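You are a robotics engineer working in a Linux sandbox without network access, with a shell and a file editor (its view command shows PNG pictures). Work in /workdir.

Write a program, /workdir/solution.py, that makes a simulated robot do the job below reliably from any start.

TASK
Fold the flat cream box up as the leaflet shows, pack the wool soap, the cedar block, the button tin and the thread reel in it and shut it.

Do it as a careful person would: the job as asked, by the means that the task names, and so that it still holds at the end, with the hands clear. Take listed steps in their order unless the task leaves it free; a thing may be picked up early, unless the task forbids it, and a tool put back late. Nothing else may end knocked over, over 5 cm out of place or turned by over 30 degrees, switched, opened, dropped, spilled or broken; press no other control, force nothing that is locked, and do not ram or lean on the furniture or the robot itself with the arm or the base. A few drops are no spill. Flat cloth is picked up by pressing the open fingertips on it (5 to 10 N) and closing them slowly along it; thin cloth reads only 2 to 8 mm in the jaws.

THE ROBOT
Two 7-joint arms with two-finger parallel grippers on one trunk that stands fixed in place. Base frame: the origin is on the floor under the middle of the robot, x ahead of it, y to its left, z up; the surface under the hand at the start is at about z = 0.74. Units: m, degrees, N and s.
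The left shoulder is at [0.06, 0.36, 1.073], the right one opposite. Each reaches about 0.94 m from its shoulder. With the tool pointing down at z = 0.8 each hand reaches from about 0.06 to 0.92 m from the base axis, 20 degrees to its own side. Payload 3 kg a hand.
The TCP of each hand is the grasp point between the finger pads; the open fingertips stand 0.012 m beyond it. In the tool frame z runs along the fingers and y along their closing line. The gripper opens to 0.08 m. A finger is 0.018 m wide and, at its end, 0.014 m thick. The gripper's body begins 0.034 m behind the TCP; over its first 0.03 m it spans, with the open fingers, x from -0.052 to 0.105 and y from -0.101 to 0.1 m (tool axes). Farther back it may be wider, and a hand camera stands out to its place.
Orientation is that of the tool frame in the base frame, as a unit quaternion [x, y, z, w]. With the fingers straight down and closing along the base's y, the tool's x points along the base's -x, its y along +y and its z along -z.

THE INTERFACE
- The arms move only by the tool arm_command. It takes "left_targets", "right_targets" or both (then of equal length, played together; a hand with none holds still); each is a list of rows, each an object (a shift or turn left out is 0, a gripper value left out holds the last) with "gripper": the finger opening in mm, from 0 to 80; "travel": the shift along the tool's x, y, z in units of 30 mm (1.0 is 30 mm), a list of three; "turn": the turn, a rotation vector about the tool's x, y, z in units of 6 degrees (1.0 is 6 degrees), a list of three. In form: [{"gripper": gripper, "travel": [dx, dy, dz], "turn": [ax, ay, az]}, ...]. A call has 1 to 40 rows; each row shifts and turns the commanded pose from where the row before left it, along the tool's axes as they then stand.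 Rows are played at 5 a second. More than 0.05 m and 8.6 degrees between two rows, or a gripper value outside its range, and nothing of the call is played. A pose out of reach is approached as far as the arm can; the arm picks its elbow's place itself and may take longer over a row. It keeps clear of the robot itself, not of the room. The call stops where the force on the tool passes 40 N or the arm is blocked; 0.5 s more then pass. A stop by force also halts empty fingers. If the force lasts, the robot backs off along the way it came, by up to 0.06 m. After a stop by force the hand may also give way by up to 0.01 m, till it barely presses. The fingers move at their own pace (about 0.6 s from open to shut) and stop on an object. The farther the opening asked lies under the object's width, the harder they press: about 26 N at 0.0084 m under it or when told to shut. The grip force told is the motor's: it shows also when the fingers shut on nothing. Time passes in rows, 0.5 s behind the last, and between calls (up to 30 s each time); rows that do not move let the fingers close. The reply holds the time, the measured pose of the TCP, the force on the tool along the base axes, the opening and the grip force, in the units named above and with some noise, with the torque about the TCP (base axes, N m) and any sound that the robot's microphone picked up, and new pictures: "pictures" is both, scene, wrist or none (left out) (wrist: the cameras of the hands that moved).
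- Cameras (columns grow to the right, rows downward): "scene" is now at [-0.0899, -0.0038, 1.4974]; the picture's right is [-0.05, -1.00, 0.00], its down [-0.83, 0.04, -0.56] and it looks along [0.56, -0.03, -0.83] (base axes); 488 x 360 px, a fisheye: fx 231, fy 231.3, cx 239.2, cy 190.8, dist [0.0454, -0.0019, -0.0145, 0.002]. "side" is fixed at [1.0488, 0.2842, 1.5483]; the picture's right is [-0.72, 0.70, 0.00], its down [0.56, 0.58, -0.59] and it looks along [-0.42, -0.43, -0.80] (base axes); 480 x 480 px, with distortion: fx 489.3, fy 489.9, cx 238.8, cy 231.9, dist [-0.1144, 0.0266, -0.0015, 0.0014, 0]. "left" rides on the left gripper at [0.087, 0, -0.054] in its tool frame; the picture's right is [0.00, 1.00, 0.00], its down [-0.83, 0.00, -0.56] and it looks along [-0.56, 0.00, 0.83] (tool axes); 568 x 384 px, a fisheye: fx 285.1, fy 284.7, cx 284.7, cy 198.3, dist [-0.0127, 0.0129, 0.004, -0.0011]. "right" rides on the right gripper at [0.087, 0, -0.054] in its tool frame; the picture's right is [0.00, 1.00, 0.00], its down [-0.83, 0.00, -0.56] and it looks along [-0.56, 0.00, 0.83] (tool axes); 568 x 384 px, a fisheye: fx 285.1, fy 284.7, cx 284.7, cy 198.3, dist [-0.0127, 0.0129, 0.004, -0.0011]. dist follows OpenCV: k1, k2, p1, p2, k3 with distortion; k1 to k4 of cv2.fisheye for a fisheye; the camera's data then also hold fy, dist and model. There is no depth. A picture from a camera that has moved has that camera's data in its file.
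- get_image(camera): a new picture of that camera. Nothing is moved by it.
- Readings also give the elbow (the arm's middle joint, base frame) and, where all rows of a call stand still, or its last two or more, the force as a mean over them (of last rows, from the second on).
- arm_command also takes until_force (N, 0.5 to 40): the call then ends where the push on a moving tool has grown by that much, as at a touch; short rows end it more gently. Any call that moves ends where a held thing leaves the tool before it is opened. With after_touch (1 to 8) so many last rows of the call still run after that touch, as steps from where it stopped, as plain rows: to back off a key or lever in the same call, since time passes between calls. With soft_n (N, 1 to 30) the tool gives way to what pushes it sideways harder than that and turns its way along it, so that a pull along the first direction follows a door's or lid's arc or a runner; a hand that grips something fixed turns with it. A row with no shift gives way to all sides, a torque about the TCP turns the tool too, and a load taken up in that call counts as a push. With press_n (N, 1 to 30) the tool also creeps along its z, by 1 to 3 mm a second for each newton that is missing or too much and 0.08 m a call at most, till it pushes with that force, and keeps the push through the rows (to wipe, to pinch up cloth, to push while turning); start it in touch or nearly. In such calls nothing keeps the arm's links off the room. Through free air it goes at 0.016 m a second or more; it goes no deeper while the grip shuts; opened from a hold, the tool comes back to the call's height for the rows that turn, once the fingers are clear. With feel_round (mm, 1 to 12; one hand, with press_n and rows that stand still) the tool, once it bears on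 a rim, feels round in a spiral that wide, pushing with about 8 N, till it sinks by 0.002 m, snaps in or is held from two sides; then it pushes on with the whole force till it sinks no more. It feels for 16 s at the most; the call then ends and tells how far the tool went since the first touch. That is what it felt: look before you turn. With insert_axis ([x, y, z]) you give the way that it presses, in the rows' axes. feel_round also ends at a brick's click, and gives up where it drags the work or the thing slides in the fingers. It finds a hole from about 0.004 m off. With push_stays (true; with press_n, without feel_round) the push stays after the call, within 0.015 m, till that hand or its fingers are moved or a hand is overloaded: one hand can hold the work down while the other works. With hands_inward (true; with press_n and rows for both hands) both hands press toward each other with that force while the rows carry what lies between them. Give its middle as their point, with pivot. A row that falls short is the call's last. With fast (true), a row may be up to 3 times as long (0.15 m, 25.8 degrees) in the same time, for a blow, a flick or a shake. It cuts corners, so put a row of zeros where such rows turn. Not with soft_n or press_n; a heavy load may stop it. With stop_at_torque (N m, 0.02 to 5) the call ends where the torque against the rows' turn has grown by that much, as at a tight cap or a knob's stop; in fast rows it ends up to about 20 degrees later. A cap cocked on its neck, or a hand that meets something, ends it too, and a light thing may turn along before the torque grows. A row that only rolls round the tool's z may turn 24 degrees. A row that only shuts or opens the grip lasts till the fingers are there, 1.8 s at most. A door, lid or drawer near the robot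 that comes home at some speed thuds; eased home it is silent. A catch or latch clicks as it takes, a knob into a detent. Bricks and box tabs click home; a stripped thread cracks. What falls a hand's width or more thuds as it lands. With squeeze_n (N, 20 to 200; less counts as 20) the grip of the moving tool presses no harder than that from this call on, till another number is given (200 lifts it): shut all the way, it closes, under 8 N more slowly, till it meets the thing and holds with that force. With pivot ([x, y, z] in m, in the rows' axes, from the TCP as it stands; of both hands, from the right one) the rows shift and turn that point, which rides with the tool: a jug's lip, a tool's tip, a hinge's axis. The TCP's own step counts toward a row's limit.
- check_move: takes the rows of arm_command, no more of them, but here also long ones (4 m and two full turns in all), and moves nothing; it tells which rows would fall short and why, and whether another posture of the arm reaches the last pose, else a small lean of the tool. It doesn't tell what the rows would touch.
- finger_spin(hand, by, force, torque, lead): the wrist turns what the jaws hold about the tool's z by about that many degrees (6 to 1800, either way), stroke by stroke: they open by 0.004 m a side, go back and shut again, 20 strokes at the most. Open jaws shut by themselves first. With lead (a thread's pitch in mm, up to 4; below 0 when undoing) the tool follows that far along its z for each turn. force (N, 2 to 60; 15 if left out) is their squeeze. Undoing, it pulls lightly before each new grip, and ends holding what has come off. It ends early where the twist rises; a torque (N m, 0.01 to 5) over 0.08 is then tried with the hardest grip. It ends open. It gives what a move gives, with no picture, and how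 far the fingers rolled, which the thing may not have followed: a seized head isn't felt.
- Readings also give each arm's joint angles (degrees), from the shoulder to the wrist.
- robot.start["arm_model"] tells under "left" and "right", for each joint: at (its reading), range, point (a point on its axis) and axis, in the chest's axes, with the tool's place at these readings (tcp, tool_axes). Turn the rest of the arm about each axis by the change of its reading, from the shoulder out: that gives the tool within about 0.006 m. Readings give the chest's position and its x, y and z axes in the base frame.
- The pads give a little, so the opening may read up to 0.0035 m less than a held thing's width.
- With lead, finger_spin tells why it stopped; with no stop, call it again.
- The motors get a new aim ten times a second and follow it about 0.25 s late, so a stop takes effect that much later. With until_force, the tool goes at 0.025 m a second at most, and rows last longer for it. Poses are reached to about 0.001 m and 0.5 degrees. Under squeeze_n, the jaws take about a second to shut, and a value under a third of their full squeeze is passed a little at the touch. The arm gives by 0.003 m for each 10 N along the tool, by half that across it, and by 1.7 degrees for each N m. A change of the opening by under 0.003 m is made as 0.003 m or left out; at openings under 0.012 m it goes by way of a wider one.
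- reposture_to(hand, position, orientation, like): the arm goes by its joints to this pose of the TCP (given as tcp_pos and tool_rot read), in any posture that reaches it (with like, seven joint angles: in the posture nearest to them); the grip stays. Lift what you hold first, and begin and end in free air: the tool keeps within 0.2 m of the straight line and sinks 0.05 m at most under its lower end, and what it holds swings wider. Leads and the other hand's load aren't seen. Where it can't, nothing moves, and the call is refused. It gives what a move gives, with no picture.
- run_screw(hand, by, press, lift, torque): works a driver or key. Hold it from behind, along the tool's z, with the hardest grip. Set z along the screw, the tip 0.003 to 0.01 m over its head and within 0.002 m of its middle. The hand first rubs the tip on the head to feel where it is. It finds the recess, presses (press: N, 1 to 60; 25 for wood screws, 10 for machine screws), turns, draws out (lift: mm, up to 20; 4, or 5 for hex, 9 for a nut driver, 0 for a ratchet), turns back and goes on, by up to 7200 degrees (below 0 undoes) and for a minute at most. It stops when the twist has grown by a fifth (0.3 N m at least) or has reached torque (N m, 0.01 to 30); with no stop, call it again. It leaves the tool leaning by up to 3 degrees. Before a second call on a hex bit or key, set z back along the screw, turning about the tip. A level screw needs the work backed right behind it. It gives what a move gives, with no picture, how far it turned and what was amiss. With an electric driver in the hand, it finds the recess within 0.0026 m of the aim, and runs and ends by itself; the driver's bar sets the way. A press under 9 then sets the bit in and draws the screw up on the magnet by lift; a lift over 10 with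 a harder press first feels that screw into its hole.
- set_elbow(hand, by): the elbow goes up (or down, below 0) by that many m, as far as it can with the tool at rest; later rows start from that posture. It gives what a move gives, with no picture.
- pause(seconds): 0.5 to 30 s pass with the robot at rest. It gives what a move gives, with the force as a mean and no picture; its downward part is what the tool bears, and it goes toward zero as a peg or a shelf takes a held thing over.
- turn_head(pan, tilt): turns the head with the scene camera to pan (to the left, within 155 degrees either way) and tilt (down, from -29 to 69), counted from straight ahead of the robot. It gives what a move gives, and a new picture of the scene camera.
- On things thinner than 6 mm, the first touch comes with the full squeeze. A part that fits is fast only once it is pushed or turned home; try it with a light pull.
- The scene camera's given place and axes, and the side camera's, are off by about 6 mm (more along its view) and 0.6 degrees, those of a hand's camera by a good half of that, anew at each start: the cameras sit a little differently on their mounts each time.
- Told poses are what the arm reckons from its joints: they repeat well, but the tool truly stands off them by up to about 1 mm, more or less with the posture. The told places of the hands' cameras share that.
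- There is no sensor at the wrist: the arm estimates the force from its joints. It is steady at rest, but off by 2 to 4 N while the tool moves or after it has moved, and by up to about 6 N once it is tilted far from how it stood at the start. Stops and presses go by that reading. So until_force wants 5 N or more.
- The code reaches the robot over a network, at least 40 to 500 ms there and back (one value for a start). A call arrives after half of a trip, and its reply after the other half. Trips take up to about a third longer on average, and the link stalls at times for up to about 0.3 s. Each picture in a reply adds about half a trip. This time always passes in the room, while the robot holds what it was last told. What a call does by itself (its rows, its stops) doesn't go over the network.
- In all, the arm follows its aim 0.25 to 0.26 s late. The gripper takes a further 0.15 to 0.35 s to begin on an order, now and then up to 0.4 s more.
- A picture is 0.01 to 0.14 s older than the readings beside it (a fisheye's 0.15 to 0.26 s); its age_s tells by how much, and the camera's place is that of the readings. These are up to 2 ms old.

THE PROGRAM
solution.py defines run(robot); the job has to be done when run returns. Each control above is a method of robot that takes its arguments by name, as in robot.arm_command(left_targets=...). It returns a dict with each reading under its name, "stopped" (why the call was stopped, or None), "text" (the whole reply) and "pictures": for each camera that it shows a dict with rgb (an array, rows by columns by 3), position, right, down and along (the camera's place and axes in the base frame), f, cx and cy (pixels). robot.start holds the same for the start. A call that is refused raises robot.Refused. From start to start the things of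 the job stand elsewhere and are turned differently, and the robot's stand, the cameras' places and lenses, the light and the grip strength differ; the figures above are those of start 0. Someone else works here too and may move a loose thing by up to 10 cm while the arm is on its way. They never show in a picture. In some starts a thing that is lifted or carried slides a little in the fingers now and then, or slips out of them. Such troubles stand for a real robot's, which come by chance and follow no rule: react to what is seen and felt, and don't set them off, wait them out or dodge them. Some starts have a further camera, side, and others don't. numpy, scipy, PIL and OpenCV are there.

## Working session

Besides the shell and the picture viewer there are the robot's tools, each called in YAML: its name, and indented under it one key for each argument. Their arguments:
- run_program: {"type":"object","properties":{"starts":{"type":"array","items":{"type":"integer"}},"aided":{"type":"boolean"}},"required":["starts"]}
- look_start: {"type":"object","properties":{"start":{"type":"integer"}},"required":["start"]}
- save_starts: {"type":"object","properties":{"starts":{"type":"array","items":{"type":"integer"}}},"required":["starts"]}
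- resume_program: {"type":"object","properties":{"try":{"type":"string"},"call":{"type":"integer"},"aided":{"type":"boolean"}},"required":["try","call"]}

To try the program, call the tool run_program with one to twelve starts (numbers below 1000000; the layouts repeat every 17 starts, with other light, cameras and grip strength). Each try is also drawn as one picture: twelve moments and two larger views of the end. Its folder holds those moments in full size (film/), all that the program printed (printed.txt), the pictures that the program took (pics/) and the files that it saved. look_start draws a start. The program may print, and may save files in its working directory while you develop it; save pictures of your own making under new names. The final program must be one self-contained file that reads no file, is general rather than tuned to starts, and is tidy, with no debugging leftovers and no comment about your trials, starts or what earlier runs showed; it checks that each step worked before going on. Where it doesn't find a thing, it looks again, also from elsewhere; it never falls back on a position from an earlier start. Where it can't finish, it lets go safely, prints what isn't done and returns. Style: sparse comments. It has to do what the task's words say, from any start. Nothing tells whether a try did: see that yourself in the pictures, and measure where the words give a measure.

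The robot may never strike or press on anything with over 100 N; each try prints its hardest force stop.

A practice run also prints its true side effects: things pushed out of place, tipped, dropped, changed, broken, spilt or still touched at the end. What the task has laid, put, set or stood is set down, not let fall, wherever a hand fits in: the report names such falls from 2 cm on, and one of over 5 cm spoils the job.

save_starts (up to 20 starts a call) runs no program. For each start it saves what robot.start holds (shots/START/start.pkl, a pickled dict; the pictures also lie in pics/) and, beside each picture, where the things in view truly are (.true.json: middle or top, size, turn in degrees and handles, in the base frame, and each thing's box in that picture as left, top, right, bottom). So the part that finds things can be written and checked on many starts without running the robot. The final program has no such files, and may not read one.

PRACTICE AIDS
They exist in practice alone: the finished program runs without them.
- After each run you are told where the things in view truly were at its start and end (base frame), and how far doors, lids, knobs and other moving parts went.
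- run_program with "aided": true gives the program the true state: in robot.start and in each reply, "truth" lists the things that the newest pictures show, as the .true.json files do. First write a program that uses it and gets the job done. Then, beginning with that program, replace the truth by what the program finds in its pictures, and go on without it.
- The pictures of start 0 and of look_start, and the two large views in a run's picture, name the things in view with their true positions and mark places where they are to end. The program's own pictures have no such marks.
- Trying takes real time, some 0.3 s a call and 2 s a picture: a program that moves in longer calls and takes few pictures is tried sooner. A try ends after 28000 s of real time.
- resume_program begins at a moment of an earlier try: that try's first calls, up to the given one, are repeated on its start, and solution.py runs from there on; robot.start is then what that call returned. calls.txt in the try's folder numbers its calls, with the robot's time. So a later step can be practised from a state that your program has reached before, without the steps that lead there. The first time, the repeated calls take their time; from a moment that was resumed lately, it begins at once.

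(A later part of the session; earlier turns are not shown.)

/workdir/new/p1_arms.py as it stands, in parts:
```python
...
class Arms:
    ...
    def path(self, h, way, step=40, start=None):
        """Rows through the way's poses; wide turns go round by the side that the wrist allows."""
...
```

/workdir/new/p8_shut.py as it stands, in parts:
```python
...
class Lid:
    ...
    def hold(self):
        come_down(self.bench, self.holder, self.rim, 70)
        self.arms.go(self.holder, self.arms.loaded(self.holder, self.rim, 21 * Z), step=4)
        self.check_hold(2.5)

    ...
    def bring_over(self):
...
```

resume_program:
  try: "158_start157"
  call: 568
  aided: true

```text
start 157: the program ran to its end; ended at 936 s after 4 calls; force stops 1, the hardest at 40 N; side effects: care box lid is still touched; care box flap is still touched; picture: runs/159_start157/film.png
truly, at the start (base frame, m): flat cream box middle [0.627, 0.084, 0.741], turned -8.0 degrees; wool soap middle [0.792, -0.119, 0.749], turned 122.0 degrees; flat cream box inside top [0.628, 0.086, 0.743], turned -8.0 degrees; cedar block middle [0.829, 0.187, 0.749], turned -78.0 degrees; button tin middle [0.454, 0.202, 0.749], turned -39.0 degrees; thread reel middle [0.449, 0.06, 0.75], turned -165.0 degrees; flat cream box left lid wing middle [0.562, 0.265, 0.741], turned to 0.0 degrees (shut 90.0, open 0.0); flat cream box inner wall middle [0.608, -0.046, 0.741], turned to 0.0 degrees (shut 90.0, open 0.0); flat cream box lid flap middle [0.663, 0.325, 0.741], turned to -0.0 degrees (shut 90.0, open 0.0); flat cream box wall top middle [0.611, -0.024, 0.741], turned to 0.0 degrees (shut 90.0, open 0.0); flat cream box left front ear middle [0.515, 0.012, 0.741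], turned to 0.0 degrees (shut 90.0, open 0.0); flat cream box front wall middle [0.615, -0.001, 0.741], turned to -0.0 degrees (shut 90.0, open 0.0); flat cream box lid middle [0.652, 0.249, 0.741], turned to -0.0 degrees (shut 90.0, open 0.0); flat cream box left back ear middle [0.54, 0.183, 0.741], turned to 0.0 degrees (shut 90.0, open 0.0); flat cream box right front ear middle [0.714, -0.018, 0.741], turned to -0.0 degrees (shut 90.0, open 0.0); flat cream box back wall middle [0.64, 0.169, 0.741], turned to -0.0 degrees (shut 90.0, open 0.0)
truly, at the end (base frame, m): flat cream box middle [0.616, 0.025, 0.741], turned -1.0 degrees; wool soap middle [0.653, 0.016, 0.752], turned 180.0 degrees; flat cream box inside top [0.616, 0.027, 0.743], turned -1.0 degrees; cedar block middle [0.582, 0.013, 0.752], turned 0.0 degrees; button tin middle [0.586, 0.058, 0.752], turned -40.0 degrees; thread reel middle [0.648, 0.061, 0.753], turned -166.0 degrees; flat cream box lid flap middle [0.616, -0.021, 0.854], turned to -24.3 degrees (shut 90.0, open 0.0); flat cream box lid middle [0.616, 0.042, 0.811], turned to 65.5 degrees (shut 90.0, open 0.0); flat cream box back wall middle [0.617, 0.093, 0.761], turned to 84.7 degrees (shut 90.0, open 0.0); flat cream box wall top middle [0.616, -0.039, 0.781], turned to 89.9 degrees (shut 90.0, open 0.0); flat cream box inner wall middle [0.616, -0.035, 0.761], turned to 89.0 degrees (shut 90.0, open 0.0); flat cream box front wall middle [0.616, -0.042, 0.761], turned to 89.2 degrees (shut 90.0, open 0.0); flat cream box right back ear middle [0.676, 0.088, 0.761], turned to 89.0 degrees (shut 90.0, open 0.0); flat cream box left back ear middle [0.557, 0.088, 0.761], turned to 90.6 degrees (shut 90.0, open 0.0); flat cream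 box right lid wing middle [0.692, 0.032, 0.8], turned to 97.0 degrees (shut 90.0, open 0.0); flat cream box left lid wing middle [0.54, 0.033, 0.8], turned to 92.9 degrees (shut 90.0, open 0.0)
truly, parts that move: flat cream box left lid wing turns from 90 (shut) to 0 (open) degrees: 0 at the start, 0 to 158 on the way, 92.9 at the end; flat cream box inner wall turns from 90 (shut) to 0 (open) degrees: 0 at the start, 0 to 106.9 on the way, 89 at the end; flat cream box lid flap turns from 90 (shut) to 0 (open) degrees: -0 at the start, -29.1 to 93.7 on the way, -24.3 at the end; flat cream box wall top turns from 90 (shut) to 0 (open) degrees: 0 at the start, 0 to 98.7 on the way, 89.9 at the end; flat cream box left front ear turns from 90 (shut) to 0 (open) degrees: 0 at the start, -33.5 to 160.6 on the way, 90.3 at the end; flat cream box front wall turns from 90 (shut) to 0 (open) degrees: -0 at the start, -0 to 90.9 on the way, 89.2 at the end; flat cream box lid turns from 90 (shut) to 0 (open) degrees: -0 at the start, -0 to 67.4 on the way, 65.5 at the end; flat cream box left back ear turns from 90 (shut) to 0 (open) degrees: 0 at the start, -33.4 to 158.2 on the way, 90.6 at the end
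box [616.  25. 740.] -1.0
left tip [ 0.1 50.8 53.2] z [0.0, -0.5, -0.86] F [0.6 2.8 2.6] g 0.0604 [-6.8, 39.7, 31.1, 116.3, 26.9, 21.6, -8.1] [0.3189, 0.3479, 1.2711]
right tip [  0.8 -45.4  80.5] z [-0.0, 0.44, -0.9] F [ 1.6 -1.9  1.1] g 0.0699 [8.5, 35.8, 21.3, 112.4, 27.1, 24.5, -88.4] [0.2998, -0.294, 1.2841]
{'lid flap': -24.3, 'lid': 65.6, 'back wall': 84.6, 'wall top': 89.9, 'inner wall': 89.0, 'front wall': 89.2, 'right back ear': 89.0, 'left back ear': 90.6, 'right lid wing': 97.0, 'left lid wing': 92.9}
```

resume_program:
  try: "158_start157"
  call: 567
  aided: true

```text
start 157: the program ran to its end; ended at 932 s after 4 calls; force stops 1, the hardest at 40 N; side effects: care box lid is still touched; picture: runs/160_start157/film.png
truly, at the start (base frame, m): flat cream box middle [0.627, 0.084, 0.741], turned -8.0 degrees; wool soap middle [0.792, -0.119, 0.749], turned 122.0 degrees; flat cream box inside top [0.628, 0.086, 0.743], turned -8.0 degrees; cedar block middle [0.829, 0.187, 0.749], turned -78.0 degrees; button tin middle [0.454, 0.202, 0.749], turned -39.0 degrees; thread reel middle [0.449, 0.06, 0.75], turned -165.0 degrees; flat cream box left lid wing middle [0.562, 0.265, 0.741], turned to 0.0 degrees (shut 90.0, open 0.0); flat cream box inner wall middle [0.608, -0.046, 0.741], turned to 0.0 degrees (shut 90.0, open 0.0); flat cream box lid flap middle [0.663, 0.325, 0.741], turned to -0.0 degrees (shut 90.0, open 0.0); flat cream box wall top middle [0.611, -0.024, 0.741], turned to 0.0 degrees (shut 90.0, open 0.0); flat cream box left front ear middle [0.515, 0.012, 0.741], turned to 0.0 degrees (shut 90.0, open 0.0); flat cream box front wall middle [0.615, -0.001, 0.741], turned to -0.0 degrees (shut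 90.0, open 0.0); flat cream box lid middle [0.652, 0.249, 0.741], turned to -0.0 degrees (shut 90.0, open 0.0); flat cream box left back ear middle [0.54, 0.183, 0.741], turned to 0.0 degrees (shut 90.0, open 0.0); flat cream box right front ear middle [0.714, -0.018, 0.741], turned to -0.0 degrees (shut 90.0, open 0.0); flat cream box back wall middle [0.64, 0.169, 0.741], turned to -0.0 degrees (shut 90.0, open 0.0)
truly, at the end (base frame, m): flat cream box middle [0.616, 0.025, 0.741], turned -1.0 degrees; wool soap middle [0.653, 0.016, 0.752], turned 180.0 degrees; flat cream box inside top [0.616, 0.026, 0.743], turned -1.0 degrees; cedar block middle [0.582, 0.013, 0.752], turned -1.0 degrees; button tin middle [0.586, 0.058, 0.752], turned -40.0 degrees; thread reel middle [0.648, 0.061, 0.753], turned -166.0 degrees; flat cream box lid middle [0.616, 0.04, 0.81], turned to 65.3 degrees (shut 90.0, open 0.0); flat cream box back wall middle [0.617, 0.093, 0.761], turned to 85.6 degrees (shut 90.0, open 0.0); flat cream box lid flap middle [0.615, -0.026, 0.849], turned to -5.4 degrees (shut 90.0, open 0.0); flat cream box right back ear middle [0.676, 0.088, 0.761], turned to 89.1 degrees (shut 90.0, open 0.0); flat cream box left back ear middle [0.557, 0.088, 0.761], turned to 90.6 degrees (shut 90.0, open 0.0); flat cream box wall top middle [0.615, -0.039, 0.781], turned to 89.9 degrees (shut 90.0, open 0.0); flat cream box right lid wing middle [0.691, 0.03, 0.799], turned to 97.0 degrees (shut 90.0, open 0.0); flat cream box left lid wing middle [0.54, 0.032, 0.799], turned to 92.9 degrees (shut 90.0, open 0.0); flat cream box front wall middle [0.615, -0.042, 0.761], turned to 89.2 degrees (shut 90.0, open 0.0); flat cream box inner wall middle [0.615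, -0.035, 0.761], turned to 89.0 degrees (shut 90.0, open 0.0)
truly, parts that move: flat cream box left lid wing turns from 90 (shut) to 0 (open) degrees: 0 at the start, 0 to 158 on the way, 92.9 at the end; flat cream box inner wall turns from 90 (shut) to 0 (open) degrees: 0 at the start, 0 to 106.9 on the way, 89 at the end; flat cream box lid flap turns from 90 (shut) to 0 (open) degrees: -0 at the start, -29.1 to 93.7 on the way, -5.4 at the end; flat cream box wall top turns from 90 (shut) to 0 (open) degrees: 0 at the start, 0 to 98.7 on the way, 89.9 at the end; flat cream box left front ear turns from 90 (shut) to 0 (open) degrees: 0 at the start, -33.5 to 160.6 on the way, 90.3 at the end; flat cream box front wall turns from 90 (shut) to 0 (open) degrees: -0 at the start, -0 to 90.9 on the way, 89.2 at the end; flat cream box lid turns from 90 (shut) to 0 (open) degrees: -0 at the start, -0 to 67.4 on the way, 65.3 at the end; flat cream box left back ear turns from 90 (shut) to 0 (open) degrees: 0 at the start, -33.4 to 158.2 on the way, 90.6 at the end
box [616.  25. 740.] -1.0
left tip [-0.  50.3 52.5] z [0.0, -0.5, -0.87] F [0.8 0.9 1.6] g 0.0604 [-6.6, 39.7, 31.0, 116.3, 26.8, 21.6, -7.9] [0.3199, 0.3469, 1.2711]
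right tip [  2.  -92.6 106.7] z [-0.01, 0.47, -0.88] F [1.6 0.3 2.4] g 0.0699 [1.6, 30.4, 23.6, 116.9, 31.4, 27.9, -95.4] [0.2838, -0.321, 1.3071]
{'lid': 65.3, 'back wall': 85.6, 'lid flap': -5.4, 'right back ear': 89.1, 'left back ear': 90.6, 'wall top': 89.9, 'right lid wing': 97.0, 'left lid wing': 92.9, 'front wall': 89.2, 'inner wall': 89.0}
```

```bash
cd /workdir/new && ls ../runs/158_start157/pics | grep png | awk -F_ '$1>380 && $1<600' | tr '\n' ' '; python3 -c "
from PIL import Image,ImageDraw
import glob
d='../runs/158_start157/pics/'
N=[int(f.split('/')[-1][:3]) for f in sorted(glob.glob(d+'*_left.png'))]
import os
N=[n for n in N if os.path.exists(d+'%03d_right.png'%(n+1)) and n<604][-10:]
im=Image.new('RGB',(300*5,384*2))
for i,n in enumerate(N):
    t=Image.open(d+'%03d_left.png'%n).crop((134,0,434,384)); ImageDraw.Draw(t).text((5,5),str(n),fill='yellow'); im.paste(t,(300*(i%5),384*(i//5)))
im.save('/tmp/a.png')
"
```

```text
393_left.png 394_right.png 422_left.png 423_right.png 451_left.png 452_right.png 456_left.png 467_left.png 473_left.png 474_right.png 504_left.png 505_right.png 511_right.png 521_right.png 528_left.png 529_right.png 535_right.png 545_right.png 551_left.png 552_right.png 555_right.png 566_right.png 571_left.png 572_right.png 575_right.png 585_right.png 590_left.png 591_right.png 595_scene.png 596_scene.png 597_left.png 598_right.png 
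```

View /tmp/a.png

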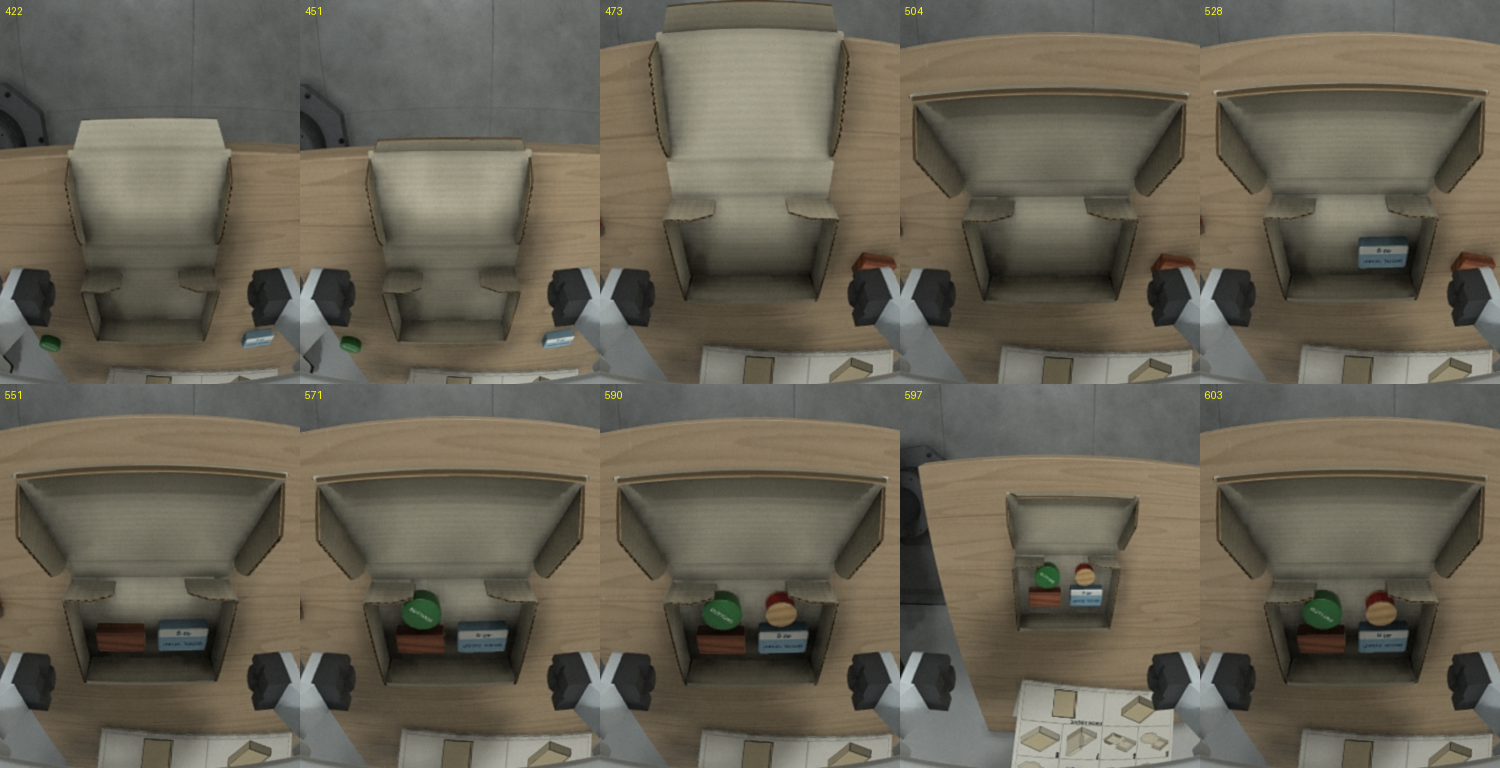

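```bash
cd /workdir/new && python3 mkstate.py 158_start157 549 603 604 616 28 -0.5 && cat > extra.py <<'EOF'
def shut1(bench):
    SPLIT[0]=3; PICS[0]=['scene']
    l=Lid(bench); l.hold(); l.bring_over()
STAGES=[shut1]
EOF
./bld 158_start157 549 shut1 shut1
```

```text
0.6398970102984265 0.687896888599577 [616.   29.2 741.4] -0.4740701785309088 {'front wall': 89, 'rim': 82, 'inner wall': 97, 'back wall': 36, 'lid': 0, 'flap': 48, 'right tab': 0, 'right side': 89, 'right back ear': 88, 'right front ear': 90, 'right wing': 98, 'left tab': 0, 'left side': 89, 'left back ear': 94, 'left front ear': 90, 'left wing': 95}
```

resume_program:
  try: "158_start157"
  call: 549
  aided: true

```text
start 157: the program ran to its end; ended at 932 s after 42 calls; force stops 0; side effects: care box roll is still touched; care box lid is still touched; picture: runs/161_start157/film.png
truly, at the start (base frame, m): flat cream box middle [0.627, 0.084, 0.741], turned -8.0 degrees; wool soap middle [0.792, -0.119, 0.749], turned 122.0 degrees; flat cream box inside top [0.628, 0.086, 0.743], turned -8.0 degrees; cedar block middle [0.829, 0.187, 0.749], turned -78.0 degrees; button tin middle [0.454, 0.202, 0.749], turned -39.0 degrees; thread reel middle [0.449, 0.06, 0.75], turned -165.0 degrees; flat cream box left lid wing middle [0.562, 0.265, 0.741], turned to 0.0 degrees (shut 90.0, open 0.0); flat cream box inner wall middle [0.608, -0.046, 0.741], turned to 0.0 degrees (shut 90.0, open 0.0); flat cream box lid flap middle [0.663, 0.325, 0.741], turned to -0.0 degrees (shut 90.0, open 0.0); flat cream box wall top middle [0.611, -0.024, 0.741], turned to 0.0 degrees (shut 90.0, open 0.0); flat cream box left front ear middle [0.515, 0.012, 0.741], turned to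 0.0 degrees (shut 90.0, open 0.0); flat cream box front wall middle [0.615, -0.001, 0.741], turned to -0.0 degrees (shut 90.0, open 0.0); flat cream box lid middle [0.652, 0.249, 0.741], turned to -0.0 degrees (shut 90.0, open 0.0); flat cream box left back ear middle [0.54, 0.183, 0.741], turned to 0.0 degrees (shut 90.0, open 0.0); flat cream box right front ear middle [0.714, -0.018, 0.741], turned to -0.0 degrees (shut 90.0, open 0.0); flat cream box back wall middle [0.64, 0.169, 0.741], turned to -0.0 degrees (shut 90.0, open 0.0)
truly, at the end (base frame, m): flat cream box middle [0.616, 0.028, 0.741], turned -1.0 degrees; wool soap middle [0.653, 0.019, 0.752], turned 180.0 degrees; flat cream box inside top [0.616, 0.03, 0.743], turned -1.0 degrees; cedar block middle [0.582, 0.016, 0.752], turned 0.0 degrees; button tin middle [0.586, 0.061, 0.752], turned -40.0 degrees; thread reel middle [0.648, 0.064, 0.753], turned -166.0 degrees; flat cream box wall top middle [0.616, -0.036, 0.781], turned to 80.8 degrees (shut 90.0, open 0.0); flat cream box inner wall middle [0.616, -0.032, 0.762], turned to 98.0 degrees (shut 90.0, open 0.0); flat cream box front wall middle [0.616, -0.039, 0.761], turned to 89.3 degrees (shut 90.0, open 0.0); flat cream box lid middle [0.616, 0.041, 0.812], turned to 58.6 degrees (shut 90.0, open 0.0); flat cream box lid flap middle [0.616, -0.026, 0.839], turned to 48.5 degrees (shut 90.0, open 0.0); flat cream box back wall middle [0.617, 0.094, 0.761], turned to 90.6 degrees (shut 90.0, open 0.0); flat cream box right front ear middle [0.673, -0.036, 0.762], turned to 89.5 degrees (shut 90.0, open 0.0); flat cream box left front ear middle [0.558, -0.035, 0.762], turned to 89.5 degrees (shut 90.0, open 0.0); flat cream box left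 back ear middle [0.557, 0.091, 0.761], turned to 90.9 degrees (shut 90.0, open 0.0); flat cream box right back ear middle [0.676, 0.09, 0.761], turned to 90.1 degrees (shut 90.0, open 0.0)
truly, parts that move: flat cream box left lid wing turns from 90 (shut) to 0 (open) degrees: 0 at the start, 0 to 158 on the way, 94.3 at the end; flat cream box inner wall turns from 90 (shut) to 0 (open) degrees: 0 at the start, 0 to 106.9 on the way, 98 at the end; flat cream box lid flap turns from 90 (shut) to 0 (open) degrees: -0 at the start, -0.4 to 93.7 on the way, 48.5 at the end; flat cream box wall top turns from 90 (shut) to 0 (open) degrees: 0 at the start, 0 to 98.7 on the way, 80.8 at the end; flat cream box left front ear turns from 90 (shut) to 0 (open) degrees: 0 at the start, -33.5 to 160.6 on the way, 89.5 at the end; flat cream box front wall turns from 90 (shut) to 0 (open) degrees: -0 at the start, -0 to 90.9 on the way, 89.3 at the end; flat cream box lid turns from 90 (shut) to 0 (open) degrees: -0 at the start, -0 to 58.9 on the way, 58.6 at the end; flat cream box left back ear turns from 90 (shut) to 0 (open) degrees: 0 at the start, -33.4 to 158.2 on the way, 90.9 at the end
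```

```bash
cd /workdir/new && cat ../runs/161*/trace.txt | cut -c1-220; cat ../runs/161*/log.txt
```

```text
551 903 come_down<hold R[0.1 -75.3 167.7] lag[0.1 0.3 0.5] F[1 0 1] g70 o0.3 l359 e-323 j[3 37] | [0 -1.2] -1 
553 904 come_down<hold R[-0.1 -92.1 160.5] lag[-0.1 -0.4 0 ] F[0 0 1] g70 o0.1 l359 e-369 j[22 29] | [0 -1.2] -1 
555 905 come_down<hold R[-0.1 -80.3 130.1] lag[-0.1 -0.3 0.1] F[2 0 2] g70 o0.2 l359 e-392 j[28 24] | [0 -1.2] -1 
557 907 set_elbow right [0.272, -0.309, 1.3158] [7.0, 27.8, 17.4, 115.8, 56.7, 35.1, -115.3]
558 908 come_down<hold R[0.2 -60.5 102.8] lag[0.2 -0.5 0.4] F[1 -1 2] g70 o0.1 l359 e-300 j[58 32] | [0 -1.2] -1 
560 908 come_down<hold R[0.1 -60.3 102.8] lag[0.1 -0.3 0.3] F[0 -1 2] g70 o0.2 l359 e-300 j[58 32] | [0 -1.2] -1 
562 911 come_down<hold R[-0.1 -59.9 55.6] lag[-0.1 0.1 0.1] F[2 0 3] g70 o0.2 l359 e-298 j[60 29] | [0 -1.2] -1 
564 912 hold<shut1 R[0 -59.9 46.9] lag[1.2 -0.4 3.1] F[2 0 6] g70 o0.3 l359 e-298 j[60 28] | [0 -1.2] -1 
566 913 hold<shut1 R[0 -59.9 46.8] lag[1.5 -0.6 6.9] F[-2 -1 15] g70 o0.4 l359 e-298 j[60 28] | [0 -1.2] -1 
568 915 bring_over<shut1 L[-1.5 187.9 173.9] lag[-0.1 -0.3 0.1] F[1 -1 -2] g79 r F[-2 -2 16] o0.2 l378 e-298 j[-1 49] | [0 -1.2] -1 
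570 916 bring_over<shut1 L[-1.9 235.5 174.8] lag[-0.6 -0.4 0.7] F[-1 -1 0] g79 r F[-2 -1 15] o0.3 l395 e-298 j[15 49] | [0 -1.2] -1 Lbe=91
572 917 bring_over<shut1 L[-0.8 271.7 175.1] lag[-0.5 -0.2 0.6] F[-1 -1 -1] g79 r F[-2 -2 15] o0.5 l406 e-298 j[27 48] | [0 -1.2] -1 Lbe=91
574 919 bring_over<shut1 L[-0.1 265.2 99 ] lag[-0.1 -0.5 0.2] F[0 0 -1] g0 r F[-1 -1 15] o0.3 l422 e-298 j[30 38] | [0 -1.2] -1 Lbe=91
576 923 bring_over<shut1 L[-0.3 91.8 139.5] lag[-0.3 0 0.2] F[0 2 -2] g0 r F[-1 -1 15] o0.2 l365 e-298 j[29 32] | [0 -1.2] -1 lid=7
578 924 bring_over<shut1 L[0 97 115.7] lag[0 0.8 -0.1] F[1 1 -0] g79 r F[-1 -1 15] o0.3 l369 e-298 j[29 30] | [0 -1.2] -1 lid=9
580 925 bring_over<shut1 L[-0.1 74.2 102.4] lag[-0.1 0.7 0.7] F[-1 2 1] g79 r F[-1 0 15] o0.3 l361 e-298 j[28 27] | [0 -1.2] -1 back=91 lid=23
582 926 bring_over<shut1 L[-0.5 59.9 81.1] lag[-0.5 0 0.9] F[0 1 2] g80 r F[0 0 15] o0.3 l355 e-298 j[28 24] | [0 -1.2] -1 back=91 lid=38
584 928 bring_over<shut1 L[-0.3 54.1 60.4] lag[-0.2 0.8 0.8] F[0 0 2] g79 r F[-1 -1 15] o0.3 l352 e-298 j[27 22] | [0 -1.2] -1 back=91 Lbe=91 lid=51 TIP[-58.8 113.2]
586 929 bring_over<shut1 L[-0.1 52.8 48.6] lag[-0.1 0.2 0.8] F[1 3 2] g80 r F[-1 0 15] o0.2 l352 e-298 j[27 21] | [0 -1.2] -1 back=91 Lbe=91 lid=59 TIP[-67.7 94.6]
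588 930 bring_over<shut1 L[-0.3 46.8 52.2] lag[-0.3 0.7 0.7] F[1 3 -1] g64 r F[-1 0 14] o0.5 l350 e-298 j[27 21] | [0 -1.2] -1 back=91 Lbe=91 lid=58 TIP[-67.4 95.6]
590 931 bring_over<shut1 L[0.3 44.3 53.8] lag[0.2 0.3 1 ] F[-1 1 -0] g60 r F[-1 -1 14] o0.2 l347 e-298 j[27 22] | [0 -1.2] -1 back=91 Lbe=91 lid=59 TIP[-67.5 95.4]
## shut1 call 591 t 931.4
```

```bash
cd /workdir/new && cat p0*.py p1*.py p2*.py probe.tpl > ../solution.py
```

```text
(no output)
```

resume_program:
  try: "158_start157"
  call: 562
  aided: true

```text
start 157: the program ran to its end; ended at 920 s after 4 calls; force stops 1, the hardest at 40 N; side effects: care box roll is still touched; care box flap is still touched; picture: runs/162_start157/film.png
truly, at the start (base frame, m): flat cream box middle [0.627, 0.084, 0.741], turned -8.0 degrees; wool soap middle [0.792, -0.119, 0.749], turned 122.0 degrees; flat cream box inside top [0.628, 0.086, 0.743], turned -8.0 degrees; cedar block middle [0.829, 0.187, 0.749], turned -78.0 degrees; button tin middle [0.454, 0.202, 0.749], turned -39.0 degrees; thread reel middle [0.449, 0.06, 0.75], turned -165.0 degrees; flat cream box left lid wing middle [0.562, 0.265, 0.741], turned to 0.0 degrees (shut 90.0, open 0.0); flat cream box inner wall middle [0.608, -0.046, 0.741], turned to 0.0 degrees (shut 90.0, open 0.0); flat cream box lid flap middle [0.663, 0.325, 0.741], turned to -0.0 degrees (shut 90.0, open 0.0); flat cream box wall top middle [0.611, -0.024, 0.741], turned to 0.0 degrees (shut 90.0, open 0.0); flat cream box left front ear middle [0.515, 0.012, 0.741], turned to 0.0 degrees (shut 90.0, open 0.0); flat cream box front wall middle [0.615, -0.001, 0.741], turned to -0.0 degrees (shut 90.0, open 0.0);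 flat cream box lid middle [0.652, 0.249, 0.741], turned to -0.0 degrees (shut 90.0, open 0.0); flat cream box left back ear middle [0.54, 0.183, 0.741], turned to 0.0 degrees (shut 90.0, open 0.0); flat cream box right front ear middle [0.714, -0.018, 0.741], turned to -0.0 degrees (shut 90.0, open 0.0); flat cream box back wall middle [0.64, 0.169, 0.741], turned to -0.0 degrees (shut 90.0, open 0.0)
truly, at the end (base frame, m): flat cream box middle [0.616, 0.025, 0.741], turned -1.0 degrees; wool soap middle [0.653, 0.016, 0.752], turned 180.0 degrees; flat cream box inside top [0.616, 0.027, 0.743], turned -1.0 degrees; cedar block middle [0.581, 0.013, 0.752], turned -1.0 degrees; button tin middle [0.586, 0.058, 0.752], turned -40.0 degrees; thread reel middle [0.648, 0.061, 0.753], turned -166.0 degrees; flat cream box wall top middle [0.615, -0.039, 0.781], turned to 81.1 degrees (shut 90.0, open 0.0); flat cream box lid flap middle [0.618, 0.226, 0.849], turned to 52.7 degrees (shut 90.0, open 0.0); flat cream box inner wall middle [0.615, -0.035, 0.762], turned to 97.7 degrees (shut 90.0, open 0.0); flat cream box front wall middle [0.615, -0.042, 0.761], turned to 89.3 degrees (shut 90.0, open 0.0); flat cream box lid middle [0.618, 0.175, 0.799], turned to 0.4 degrees (shut 90.0, open 0.0); flat cream box left front ear middle [0.557, -0.038, 0.762], turned to 89.5 degrees (shut 90.0, open 0.0); flat cream box right lid wing middle [0.693, 0.168, 0.812], turned to 97.4 degrees (shut 90.0, open 0.0); flat cream box left lid wing middle [0.542, 0.169, 0.812], turned to 94.3 degrees (shut 90.0, open 0.0); flat cream box right side middle [0.698, 0.024, 0.761], turned to 88.3 degrees (shut 90.0, open 0.0); flat cream box left side middle [0.534, 0.026, 0.761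], turned to 88.3 degrees (shut 90.0, open 0.0)
truly, parts that move: flat cream box left lid wing turns from 90 (shut) to 0 (open) degrees: 0 at the start, 0 to 94.3 on the way, 94.3 at the end; flat cream box inner wall turns from 90 (shut) to 0 (open) degrees: 0 at the start, 0 to 98 on the way, 97.7 at the end; flat cream box lid flap turns from 90 (shut) to 0 (open) degrees: -0 at the start, -0 to 53.8 on the way, 52.7 at the end; flat cream box wall top turns from 90 (shut) to 0 (open) degrees: 0 at the start, 0 to 81.1 on the way, 81.1 at the end; flat cream box left front ear turns from 90 (shut) to 0 (open) degrees: 0 at the start, 0 to 89.5 on the way, 89.5 at the end; flat cream box front wall turns from 90 (shut) to 0 (open) degrees: -0 at the start, -0 to 89.4 on the way, 89.3 at the end; flat cream box lid turns from 90 (shut) to 0 (open) degrees: -0 at the start, -0 to 0.5 on the way, 0.4 at the end; flat cream box left back ear turns from 90 (shut) to 0 (open) degrees: 0 at the start, 0 to 90.9 on the way, 90.9 at the end
box [616.  25. 740.] -1.0
left tip [ -1.6 207.5  68.6] z [0.01, -0.5, -0.87] F [1.  0.4 0.3] g 0.0 [-23.1, 32.4, 30.9, 123.0, 28.7, 29.7, -22.4] [0.2869, 0.4109, 1.3021]
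right tip [  0.2 -55.4  48.6] z [-0.01, 0.65, -0.76] F [-0.6 -1.4  5. ] g 0.0699 [-6.4, 44.5, 34.8, 112.5, 44.6, 20.9, -113.4] [0.3328, -0.343, 1.2511]
{'wall top': 81.1, 'lid flap': 52.8, 'inner wall': 97.7, 'front wall': 89.3, 'lid': 0.4, 'right lid wing': 97.4, 'left lid wing': 94.3, 'right side': 88.3, 'left side': 88.3, 'left back ear': 90.9, 'left front ear': 89.5}
```

resume_program:
  try: "158_start157"
  call: 564
  aided: true

```text
start 157: the program ran to its end; ended at 924 s after 4 calls; force stops 1, the hardest at 40 N; side effects: care box roll is still touched; care box lid is still touched; picture: runs/163_start157/film.png
truly, at the start (base frame, m): flat cream box middle [0.627, 0.084, 0.741], turned -8.0 degrees; wool soap middle [0.792, -0.119, 0.749], turned 122.0 degrees; flat cream box inside top [0.628, 0.086, 0.743], turned -8.0 degrees; cedar block middle [0.829, 0.187, 0.749], turned -78.0 degrees; button tin middle [0.454, 0.202, 0.749], turned -39.0 degrees; thread reel middle [0.449, 0.06, 0.75], turned -165.0 degrees; flat cream box left lid wing middle [0.562, 0.265, 0.741], turned to 0.0 degrees (shut 90.0, open 0.0); flat cream box inner wall middle [0.608, -0.046, 0.741], turned to 0.0 degrees (shut 90.0, open 0.0); flat cream box lid flap middle [0.663, 0.325, 0.741], turned to -0.0 degrees (shut 90.0, open 0.0); flat cream box wall top middle [0.611, -0.024, 0.741], turned to 0.0 degrees (shut 90.0, open 0.0); flat cream box left front ear middle [0.515, 0.012, 0.741], turned to 0.0 degrees (shut 90.0, open 0.0); flat cream box front wall middle [0.615, -0.001, 0.741], turned to -0.0 degrees (shut 90.0, open 0.0); flat cream box lid middle [0.652, 0.249, 0.741], turned to -0.0 degrees (shut 90.0, open 0.0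); flat cream box left back ear middle [0.54, 0.183, 0.741], turned to 0.0 degrees (shut 90.0, open 0.0); flat cream box right front ear middle [0.714, -0.018, 0.741], turned to -0.0 degrees (shut 90.0, open 0.0); flat cream box back wall middle [0.64, 0.169, 0.741], turned to -0.0 degrees (shut 90.0, open 0.0)
truly, at the end (base frame, m): flat cream box middle [0.616, 0.025, 0.742], turned -1.0 degrees; wool soap middle [0.653, 0.016, 0.753], turned 180.0 degrees; flat cream box inside top [0.616, 0.027, 0.743], turned -1.0 degrees; cedar block middle [0.581, 0.013, 0.752], turned -1.0 degrees; button tin middle [0.586, 0.058, 0.752], turned -40.0 degrees; thread reel middle [0.648, 0.061, 0.754], turned -166.0 degrees; flat cream box wall top middle [0.615, -0.038, 0.781], turned to 87.1 degrees (shut 90.0, open 0.0); flat cream box inner wall middle [0.615, -0.034, 0.761], turned to 91.9 degrees (shut 90.0, open 0.0); flat cream box front wall middle [0.615, -0.041, 0.761], turned to 90.7 degrees (shut 90.0, open 0.0); flat cream box lid flap middle [0.617, 0.099, 0.913], turned to 48.5 degrees (shut 90.0, open 0.0); flat cream box lid middle [0.617, 0.105, 0.841], turned to 7.4 degrees (shut 90.0, open 0.0); flat cream box left front ear middle [0.557, -0.037, 0.761], turned to 90.9 degrees (shut 90.0, open 0.0); flat cream box left lid wing middle [0.541, 0.092, 0.845], turned to 94.3 degrees (shut 90.0, open 0.0); flat cream box right lid wing middle [0.692, 0.09, 0.845], turned to 97.4 degrees (shut 90.0, open 0.0); flat cream box right side middle [0.698, 0.024, 0.761], turned to 88.8 degrees (shut 90.0, open 0.0); flat cream box left side middle [0.534, 0.026, 0.761], turned to 88.8 degrees (shut 90.0, open 0.0)
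truly, parts that move: flat cream box left lid wing turns from 90 (shut) to 0 (open) degrees: 0 at the start, 0 to 94.3 on the way, 94.3 at the end; flat cream box inner wall turns from 90 (shut) to 0 (open) degrees: 0 at the start, 0 to 97.7 on the way, 91.9 at the end; flat cream box lid flap turns from 90 (shut) to 0 (open) degrees: -0 at the start, -0 to 53.8 on the way, 48.5 at the end; flat cream box wall top turns from 90 (shut) to 0 (open) degrees: 0 at the start, 0 to 87.1 on the way, 87.1 at the end; flat cream box left front ear turns from 90 (shut) to 0 (open) degrees: 0 at the start, 0 to 91 on the way, 90.9 at the end; flat cream box front wall turns from 90 (shut) to 0 (open) degrees: -0 at the start, -0 to 90.7 on the way, 90.7 at the end; flat cream box lid turns from 90 (shut) to 0 (open) degrees: -0 at the start, -0 to 7.4 on the way, 7.4 at the end; flat cream box left back ear turns from 90 (shut) to 0 (open) degrees: 0 at the start, 0 to 0 on the way, 0 at the end
box [616.  25. 740.] -1.0
left tip [ -1.3  97.6 138.8] z [0.0, -0.49, -0.87] F [ 0.2  1.5 -2. ] g 0.0 [-14.0, 26.1, 33.4, 121.0, 28.5, 32.0, -8.5] [0.2659, 0.3649, 1.3261]
right tip [  0.4 -54.1  47.6] z [-0.01, 0.64, -0.77] F [-2.5 -0.9 21.3] g 0.0699 [-6.0, 44.6, 34.5, 112.2, 44.3, 20.9, -112.9] [0.3338, -0.342, 1.2501]
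{'wall top': 87.0, 'inner wall': 91.9, 'front wall': 90.7, 'lid flap': 48.5, 'lid': 7.4, 'left front ear': 90.9, 'left lid wing': 94.3, 'right lid wing': 97.4, 'right side': 88.8, 'left side': 88.8}
```

resume_program:
  try: "158_start150"
  call: 286
  aided: true

```text
start 150: the program ran to its end; ended at 494 s after 4 calls; force stops 0; side effects: none; picture: runs/164_start150/film.png
truly, at the start (base frame, m): flat cream box middle [0.585, -0.102, 0.741], turned 166.0 degrees; wool soap middle [0.8, -0.014, 0.749], turned -3.0 degrees; flat cream box inside top [0.585, -0.104, 0.743], turned 166.0 degrees; cedar block middle [0.749, -0.266, 0.749], turned -28.0 degrees; button tin middle [0.431, -0.004, 0.749], turned 24.0 degrees; thread reel middle [0.396, -0.222, 0.75], turned -8.0 degrees; flat cream box right lid wing middle [0.456, -0.246, 0.741], turned to 0.0 degrees (shut 90.0, open 0.0); flat cream box lid middle [0.546, -0.265, 0.741], turned to -0.0 degrees (shut 90.0, open 0.0); flat cream box right back ear middle [0.467, -0.162, 0.741], turned to 0.0 degrees (shut 90.0, open 0.0); flat cream box lid flap middle [0.528, -0.339, 0.741], turned to 0.0 degrees (shut 90.0, open 0.0); flat cream box right front ear middle [0.507, 0.007, 0.741], turned to -0.0 degrees (shut 90.0, open 0.0); flat cream box back wall middle [0.565, -0.186, 0.741], turned to -0.0 degrees (shut 90.0, open 0.0); box leaflet middle [0.591, -0.488, 0.873], turned 173.0 degrees; flat cream box right side middle [0.487, -0.078, 0.741], turned to 0.0 degrees (shut 90.0, open 0.0); flat cream box left lid wing middle [0.634, -0.289, 0.741], turned to 0.0 degrees (shut 90.0, open 0.0); flat cream box left back ear middle [0.663, -0.209, 0.741], turned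 to 0.0 degrees (shut 90.0, open 0.0)
truly, at the end (base frame, m): flat cream box middle [0.578, 0.012, 0.742], turned 179.0 degrees; wool soap middle [0.8, -0.014, 0.749], turned -3.0 degrees; flat cream box inside top [0.578, 0.01, 0.743], turned 179.0 degrees; cedar block middle [0.749, -0.266, 0.749], turned -28.0 degrees; button tin middle [0.381, -0.002, 0.749], turned 24.0 degrees; thread reel middle [0.396, -0.222, 0.75], turned -8.0 degrees; flat cream box right back ear middle [0.517, -0.051, 0.761], turned to 87.1 degrees (shut 90.0, open 0.0); flat cream box left back ear middle [0.637, -0.053, 0.762], turned to 88.1 degrees (shut 90.0, open 0.0); flat cream box wall top middle [0.579, 0.076, 0.781], turned to 80.7 degrees (shut 90.0, open 0.0); flat cream box lid flap middle [0.575, -0.232, 0.742], turned to 0.1 degrees (shut 90.0, open 0.0); flat cream box back wall middle [0.577, -0.074, 0.742], turned to -0.1 degrees (shut 90.0, open 0.0); flat cream box right side middle [0.496, 0.013, 0.761], turned to 89.5 degrees (shut 90.0, open 0.0); flat cream box left side middle [0.66, 0.011, 0.761], turned to 88.3 degrees (shut 90.0, open 0.0); flat cream box inner wall middle [0.578, 0.072, 0.762], turned to 98.1 degrees (shut 90.0, open 0.0); flat cream box front wall middle [0.579, 0.079, 0.761], turned to 89.3 degrees (shut 90.0, open 0.0); flat cream box lid middle [0.576, -0.155, 0.742], turned to 0.0 degrees (shut 90.0, open 0.0)
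truly, parts that move: flat cream box right lid wing turns from 90 (shut) to 0 (open) degrees: 0 at the start, 0 to 160.2 on the way, 95.7 at the end; flat cream box lid turns from 90 (shut) to 0 (open) degrees: -0 at the start, -0 to 0.1 on the way, 0 at the end; flat cream box right back ear turns from 90 (shut) to 0 (open) degrees: 0 at the start, -45.9 to 153 on the way, 87.1 at the end; flat cream box lid flap turns from 90 (shut) to 0 (open) degrees: 0 at the start, 0 to 0.1 on the way, 0.1 at the end; flat cream box right front ear turns from 90 (shut) to 0 (open) degrees: -0 at the start, -45.9 to 157.7 on the way, 89.5 at the end; flat cream box back wall turns from 90 (shut) to 0 (open) degrees: -0 at the start, -0.1 to -0 on the way, -0.1 at the end; flat cream box right side turns from 90 (shut) to 0 (open) degrees: 0 at the start, 0 to 150.8 on the way, 89.5 at the end; flat cream box left lid wing turns from 90 (shut) to 0 (open) degrees: 0 at the start, 0 to 0.1 on the way, 0.1 at the end
box [578.  12. 740.] 179.0
left tip [  0.9  51.4 171.6] z [-0.0, 0.0, -1.0] F [0.8 0.  0.8] g 0.08 [7.9, 32.0, 33.7, 102.3, -21.7, 52.2, -39.5] [0.277, 0.2839, 1.305]
right tip [  0.  251.2 173.3] z [0.0, 0.0, -1.0] F [1.4 2.6 0.3] g 0.0794 [-123.4, -12.1, 136.6, 130.9, 12.5, 41.0, -84.9] [0.176, -0.287, 1.369]
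{'right back ear': 87.1, 'left back ear': 88.1, 'wall top': 80.7, 'lid flap': 0.1, 'back wall': -0.1, 'right side': 89.5, 'left side': 88.3, 'inner wall': 98.1, 'front wall': 89.3, 'lid': 0.0}
```

resume_program:
  try: "158_start150"
  call: 296
  aided: true

```text
start 150: the program ran to its end; ended at 511 s after 4 calls; force stops 0; side effects: care box lid is still touched; picture: runs/165_start150/film.png
truly, at the start (base frame, m): flat cream box middle [0.585, -0.102, 0.741], turned 166.0 degrees; wool soap middle [0.8, -0.014, 0.749], turned -3.0 degrees; flat cream box inside top [0.585, -0.104, 0.743], turned 166.0 degrees; cedar block middle [0.749, -0.266, 0.749], turned -28.0 degrees; button tin middle [0.431, -0.004, 0.749], turned 24.0 degrees; thread reel middle [0.396, -0.222, 0.75], turned -8.0 degrees; flat cream box right lid wing middle [0.456, -0.246, 0.741], turned to 0.0 degrees (shut 90.0, open 0.0); flat cream box lid middle [0.546, -0.265, 0.741], turned to -0.0 degrees (shut 90.0, open 0.0); flat cream box right back ear middle [0.467, -0.162, 0.741], turned to 0.0 degrees (shut 90.0, open 0.0); flat cream box lid flap middle [0.528, -0.339, 0.741], turned to 0.0 degrees (shut 90.0, open 0.0); flat cream box right front ear middle [0.507, 0.007, 0.741], turned to -0.0 degrees (shut 90.0, open 0.0); flat cream box back wall middle [0.565, -0.186, 0.741], turned to -0.0 degrees (shut 90.0, open 0.0); box leaflet middle [0.591, -0.488, 0.873], turned 173.0 degrees; flat cream box right side middle [0.487, -0.078, 0.741], turned to 0.0 degrees (shut 90.0, open 0.0); flat cream box left lid wing middle [0.634, -0.289, 0.741], turned to 0.0 degrees (shut 90.0, open 0.0); flat cream box left back ear middle [0.663, -0.209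, 0.741], turned to 0.0 degrees (shut 90.0, open 0.0)
truly, at the end (base frame, m): flat cream box middle [0.578, 0.012, 0.742], turned 179.0 degrees; wool soap middle [0.8, -0.014, 0.749], turned -3.0 degrees; flat cream box inside top [0.578, 0.01, 0.743], turned 179.0 degrees; cedar block middle [0.749, -0.266, 0.749], turned -28.0 degrees; button tin middle [0.381, -0.002, 0.749], turned 24.0 degrees; thread reel middle [0.396, -0.222, 0.75], turned -8.0 degrees; flat cream box left lid wing middle [0.668, -0.159, 0.742], turned to 0.1 degrees (shut 90.0, open 0.0); flat cream box lid middle [0.576, -0.156, 0.741], turned to 0.1 degrees (shut 90.0, open 0.0); flat cream box back wall middle [0.577, -0.075, 0.741], turned to -0.1 degrees (shut 90.0, open 0.0); flat cream box right lid wing middle [0.501, -0.157, 0.756], turned to 95.7 degrees (shut 90.0, open 0.0); flat cream box right back ear middle [0.518, -0.052, 0.761], turned to 87.1 degrees (shut 90.0, open 0.0); flat cream box left back ear middle [0.637, -0.053, 0.761], turned to 88.1 degrees (shut 90.0, open 0.0); flat cream box lid flap middle [0.575, -0.232, 0.742], turned to 0.1 degrees (shut 90.0, open 0.0); flat cream box right side middle [0.497, 0.013, 0.761], turned to 89.5 degrees (shut 90.0, open 0.0); flat cream box left side middle [0.661, 0.011, 0.761], turned to 88.3 degrees (shut 90.0, open 0.0); flat cream box inner wall middle [0.579, 0.071, 0.762], turned to 98.1 degrees (shut 90.0, open 0.0)
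truly, parts that move: flat cream box right lid wing turns from 90 (shut) to 0 (open) degrees: 0 at the start, 0 to 95.7 on the way, 95.7 at the end; flat cream box lid turns from 90 (shut) to 0 (open) degrees: -0 at the start, -0 to 0.1 on the way, 0.1 at the end; flat cream box right back ear turns from 90 (shut) to 0 (open) degrees: 0 at the start, 0 to 87.1 on the way, 87.1 at the end; flat cream box lid flap turns from 90 (shut) to 0 (open) degrees: 0 at the start, 0 to 0.1 on the way, 0.1 at the end; flat cream box right front ear turns from 90 (shut) to 0 (open) degrees: -0 at the start, -0 to -0 on the way, -0 at the end; flat cream box back wall turns from 90 (shut) to 0 (open) degrees: -0 at the start, -0.1 to -0 on the way, -0.1 at the end; flat cream box right side turns from 90 (shut) to 0 (open) degrees: 0 at the start, 0 to 89.5 on the way, 89.5 at the end; flat cream box left lid wing turns from 90 (shut) to 0 (open) degrees: 0 at the start, 0 to 0.1 on the way, 0.1 at the end
box [578.  12. 740.] 179.0
left tip [ 14.4 135.5   5.9] z [-0.0, 0.36, -0.93] F [ 9.2 -2.9 23.9] g 0.08 [12.0, 55.4, 31.1, 99.8, -19.9, 19.8, -43.9] [0.345, 0.2559, 1.195]
right tip [-124.5  179.8   10.9] z [-0.05, -0.24, -0.97] F [0.7 3.2 2. ] g 0.0 [-130.6, -55.5, 140.4, 97.8, 67.5, 47.1, -116.8] [0.293, -0.169, 1.2001]
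{'left lid wing': 0.1, 'lid': 0.1, 'back wall': -0.1, 'right lid wing': 95.7, 'right back ear': 87.1, 'left back ear': 88.1, 'lid flap': 0.1, 'right side': 89.5, 'left side': 88.3, 'inner wall': 98.1}
```

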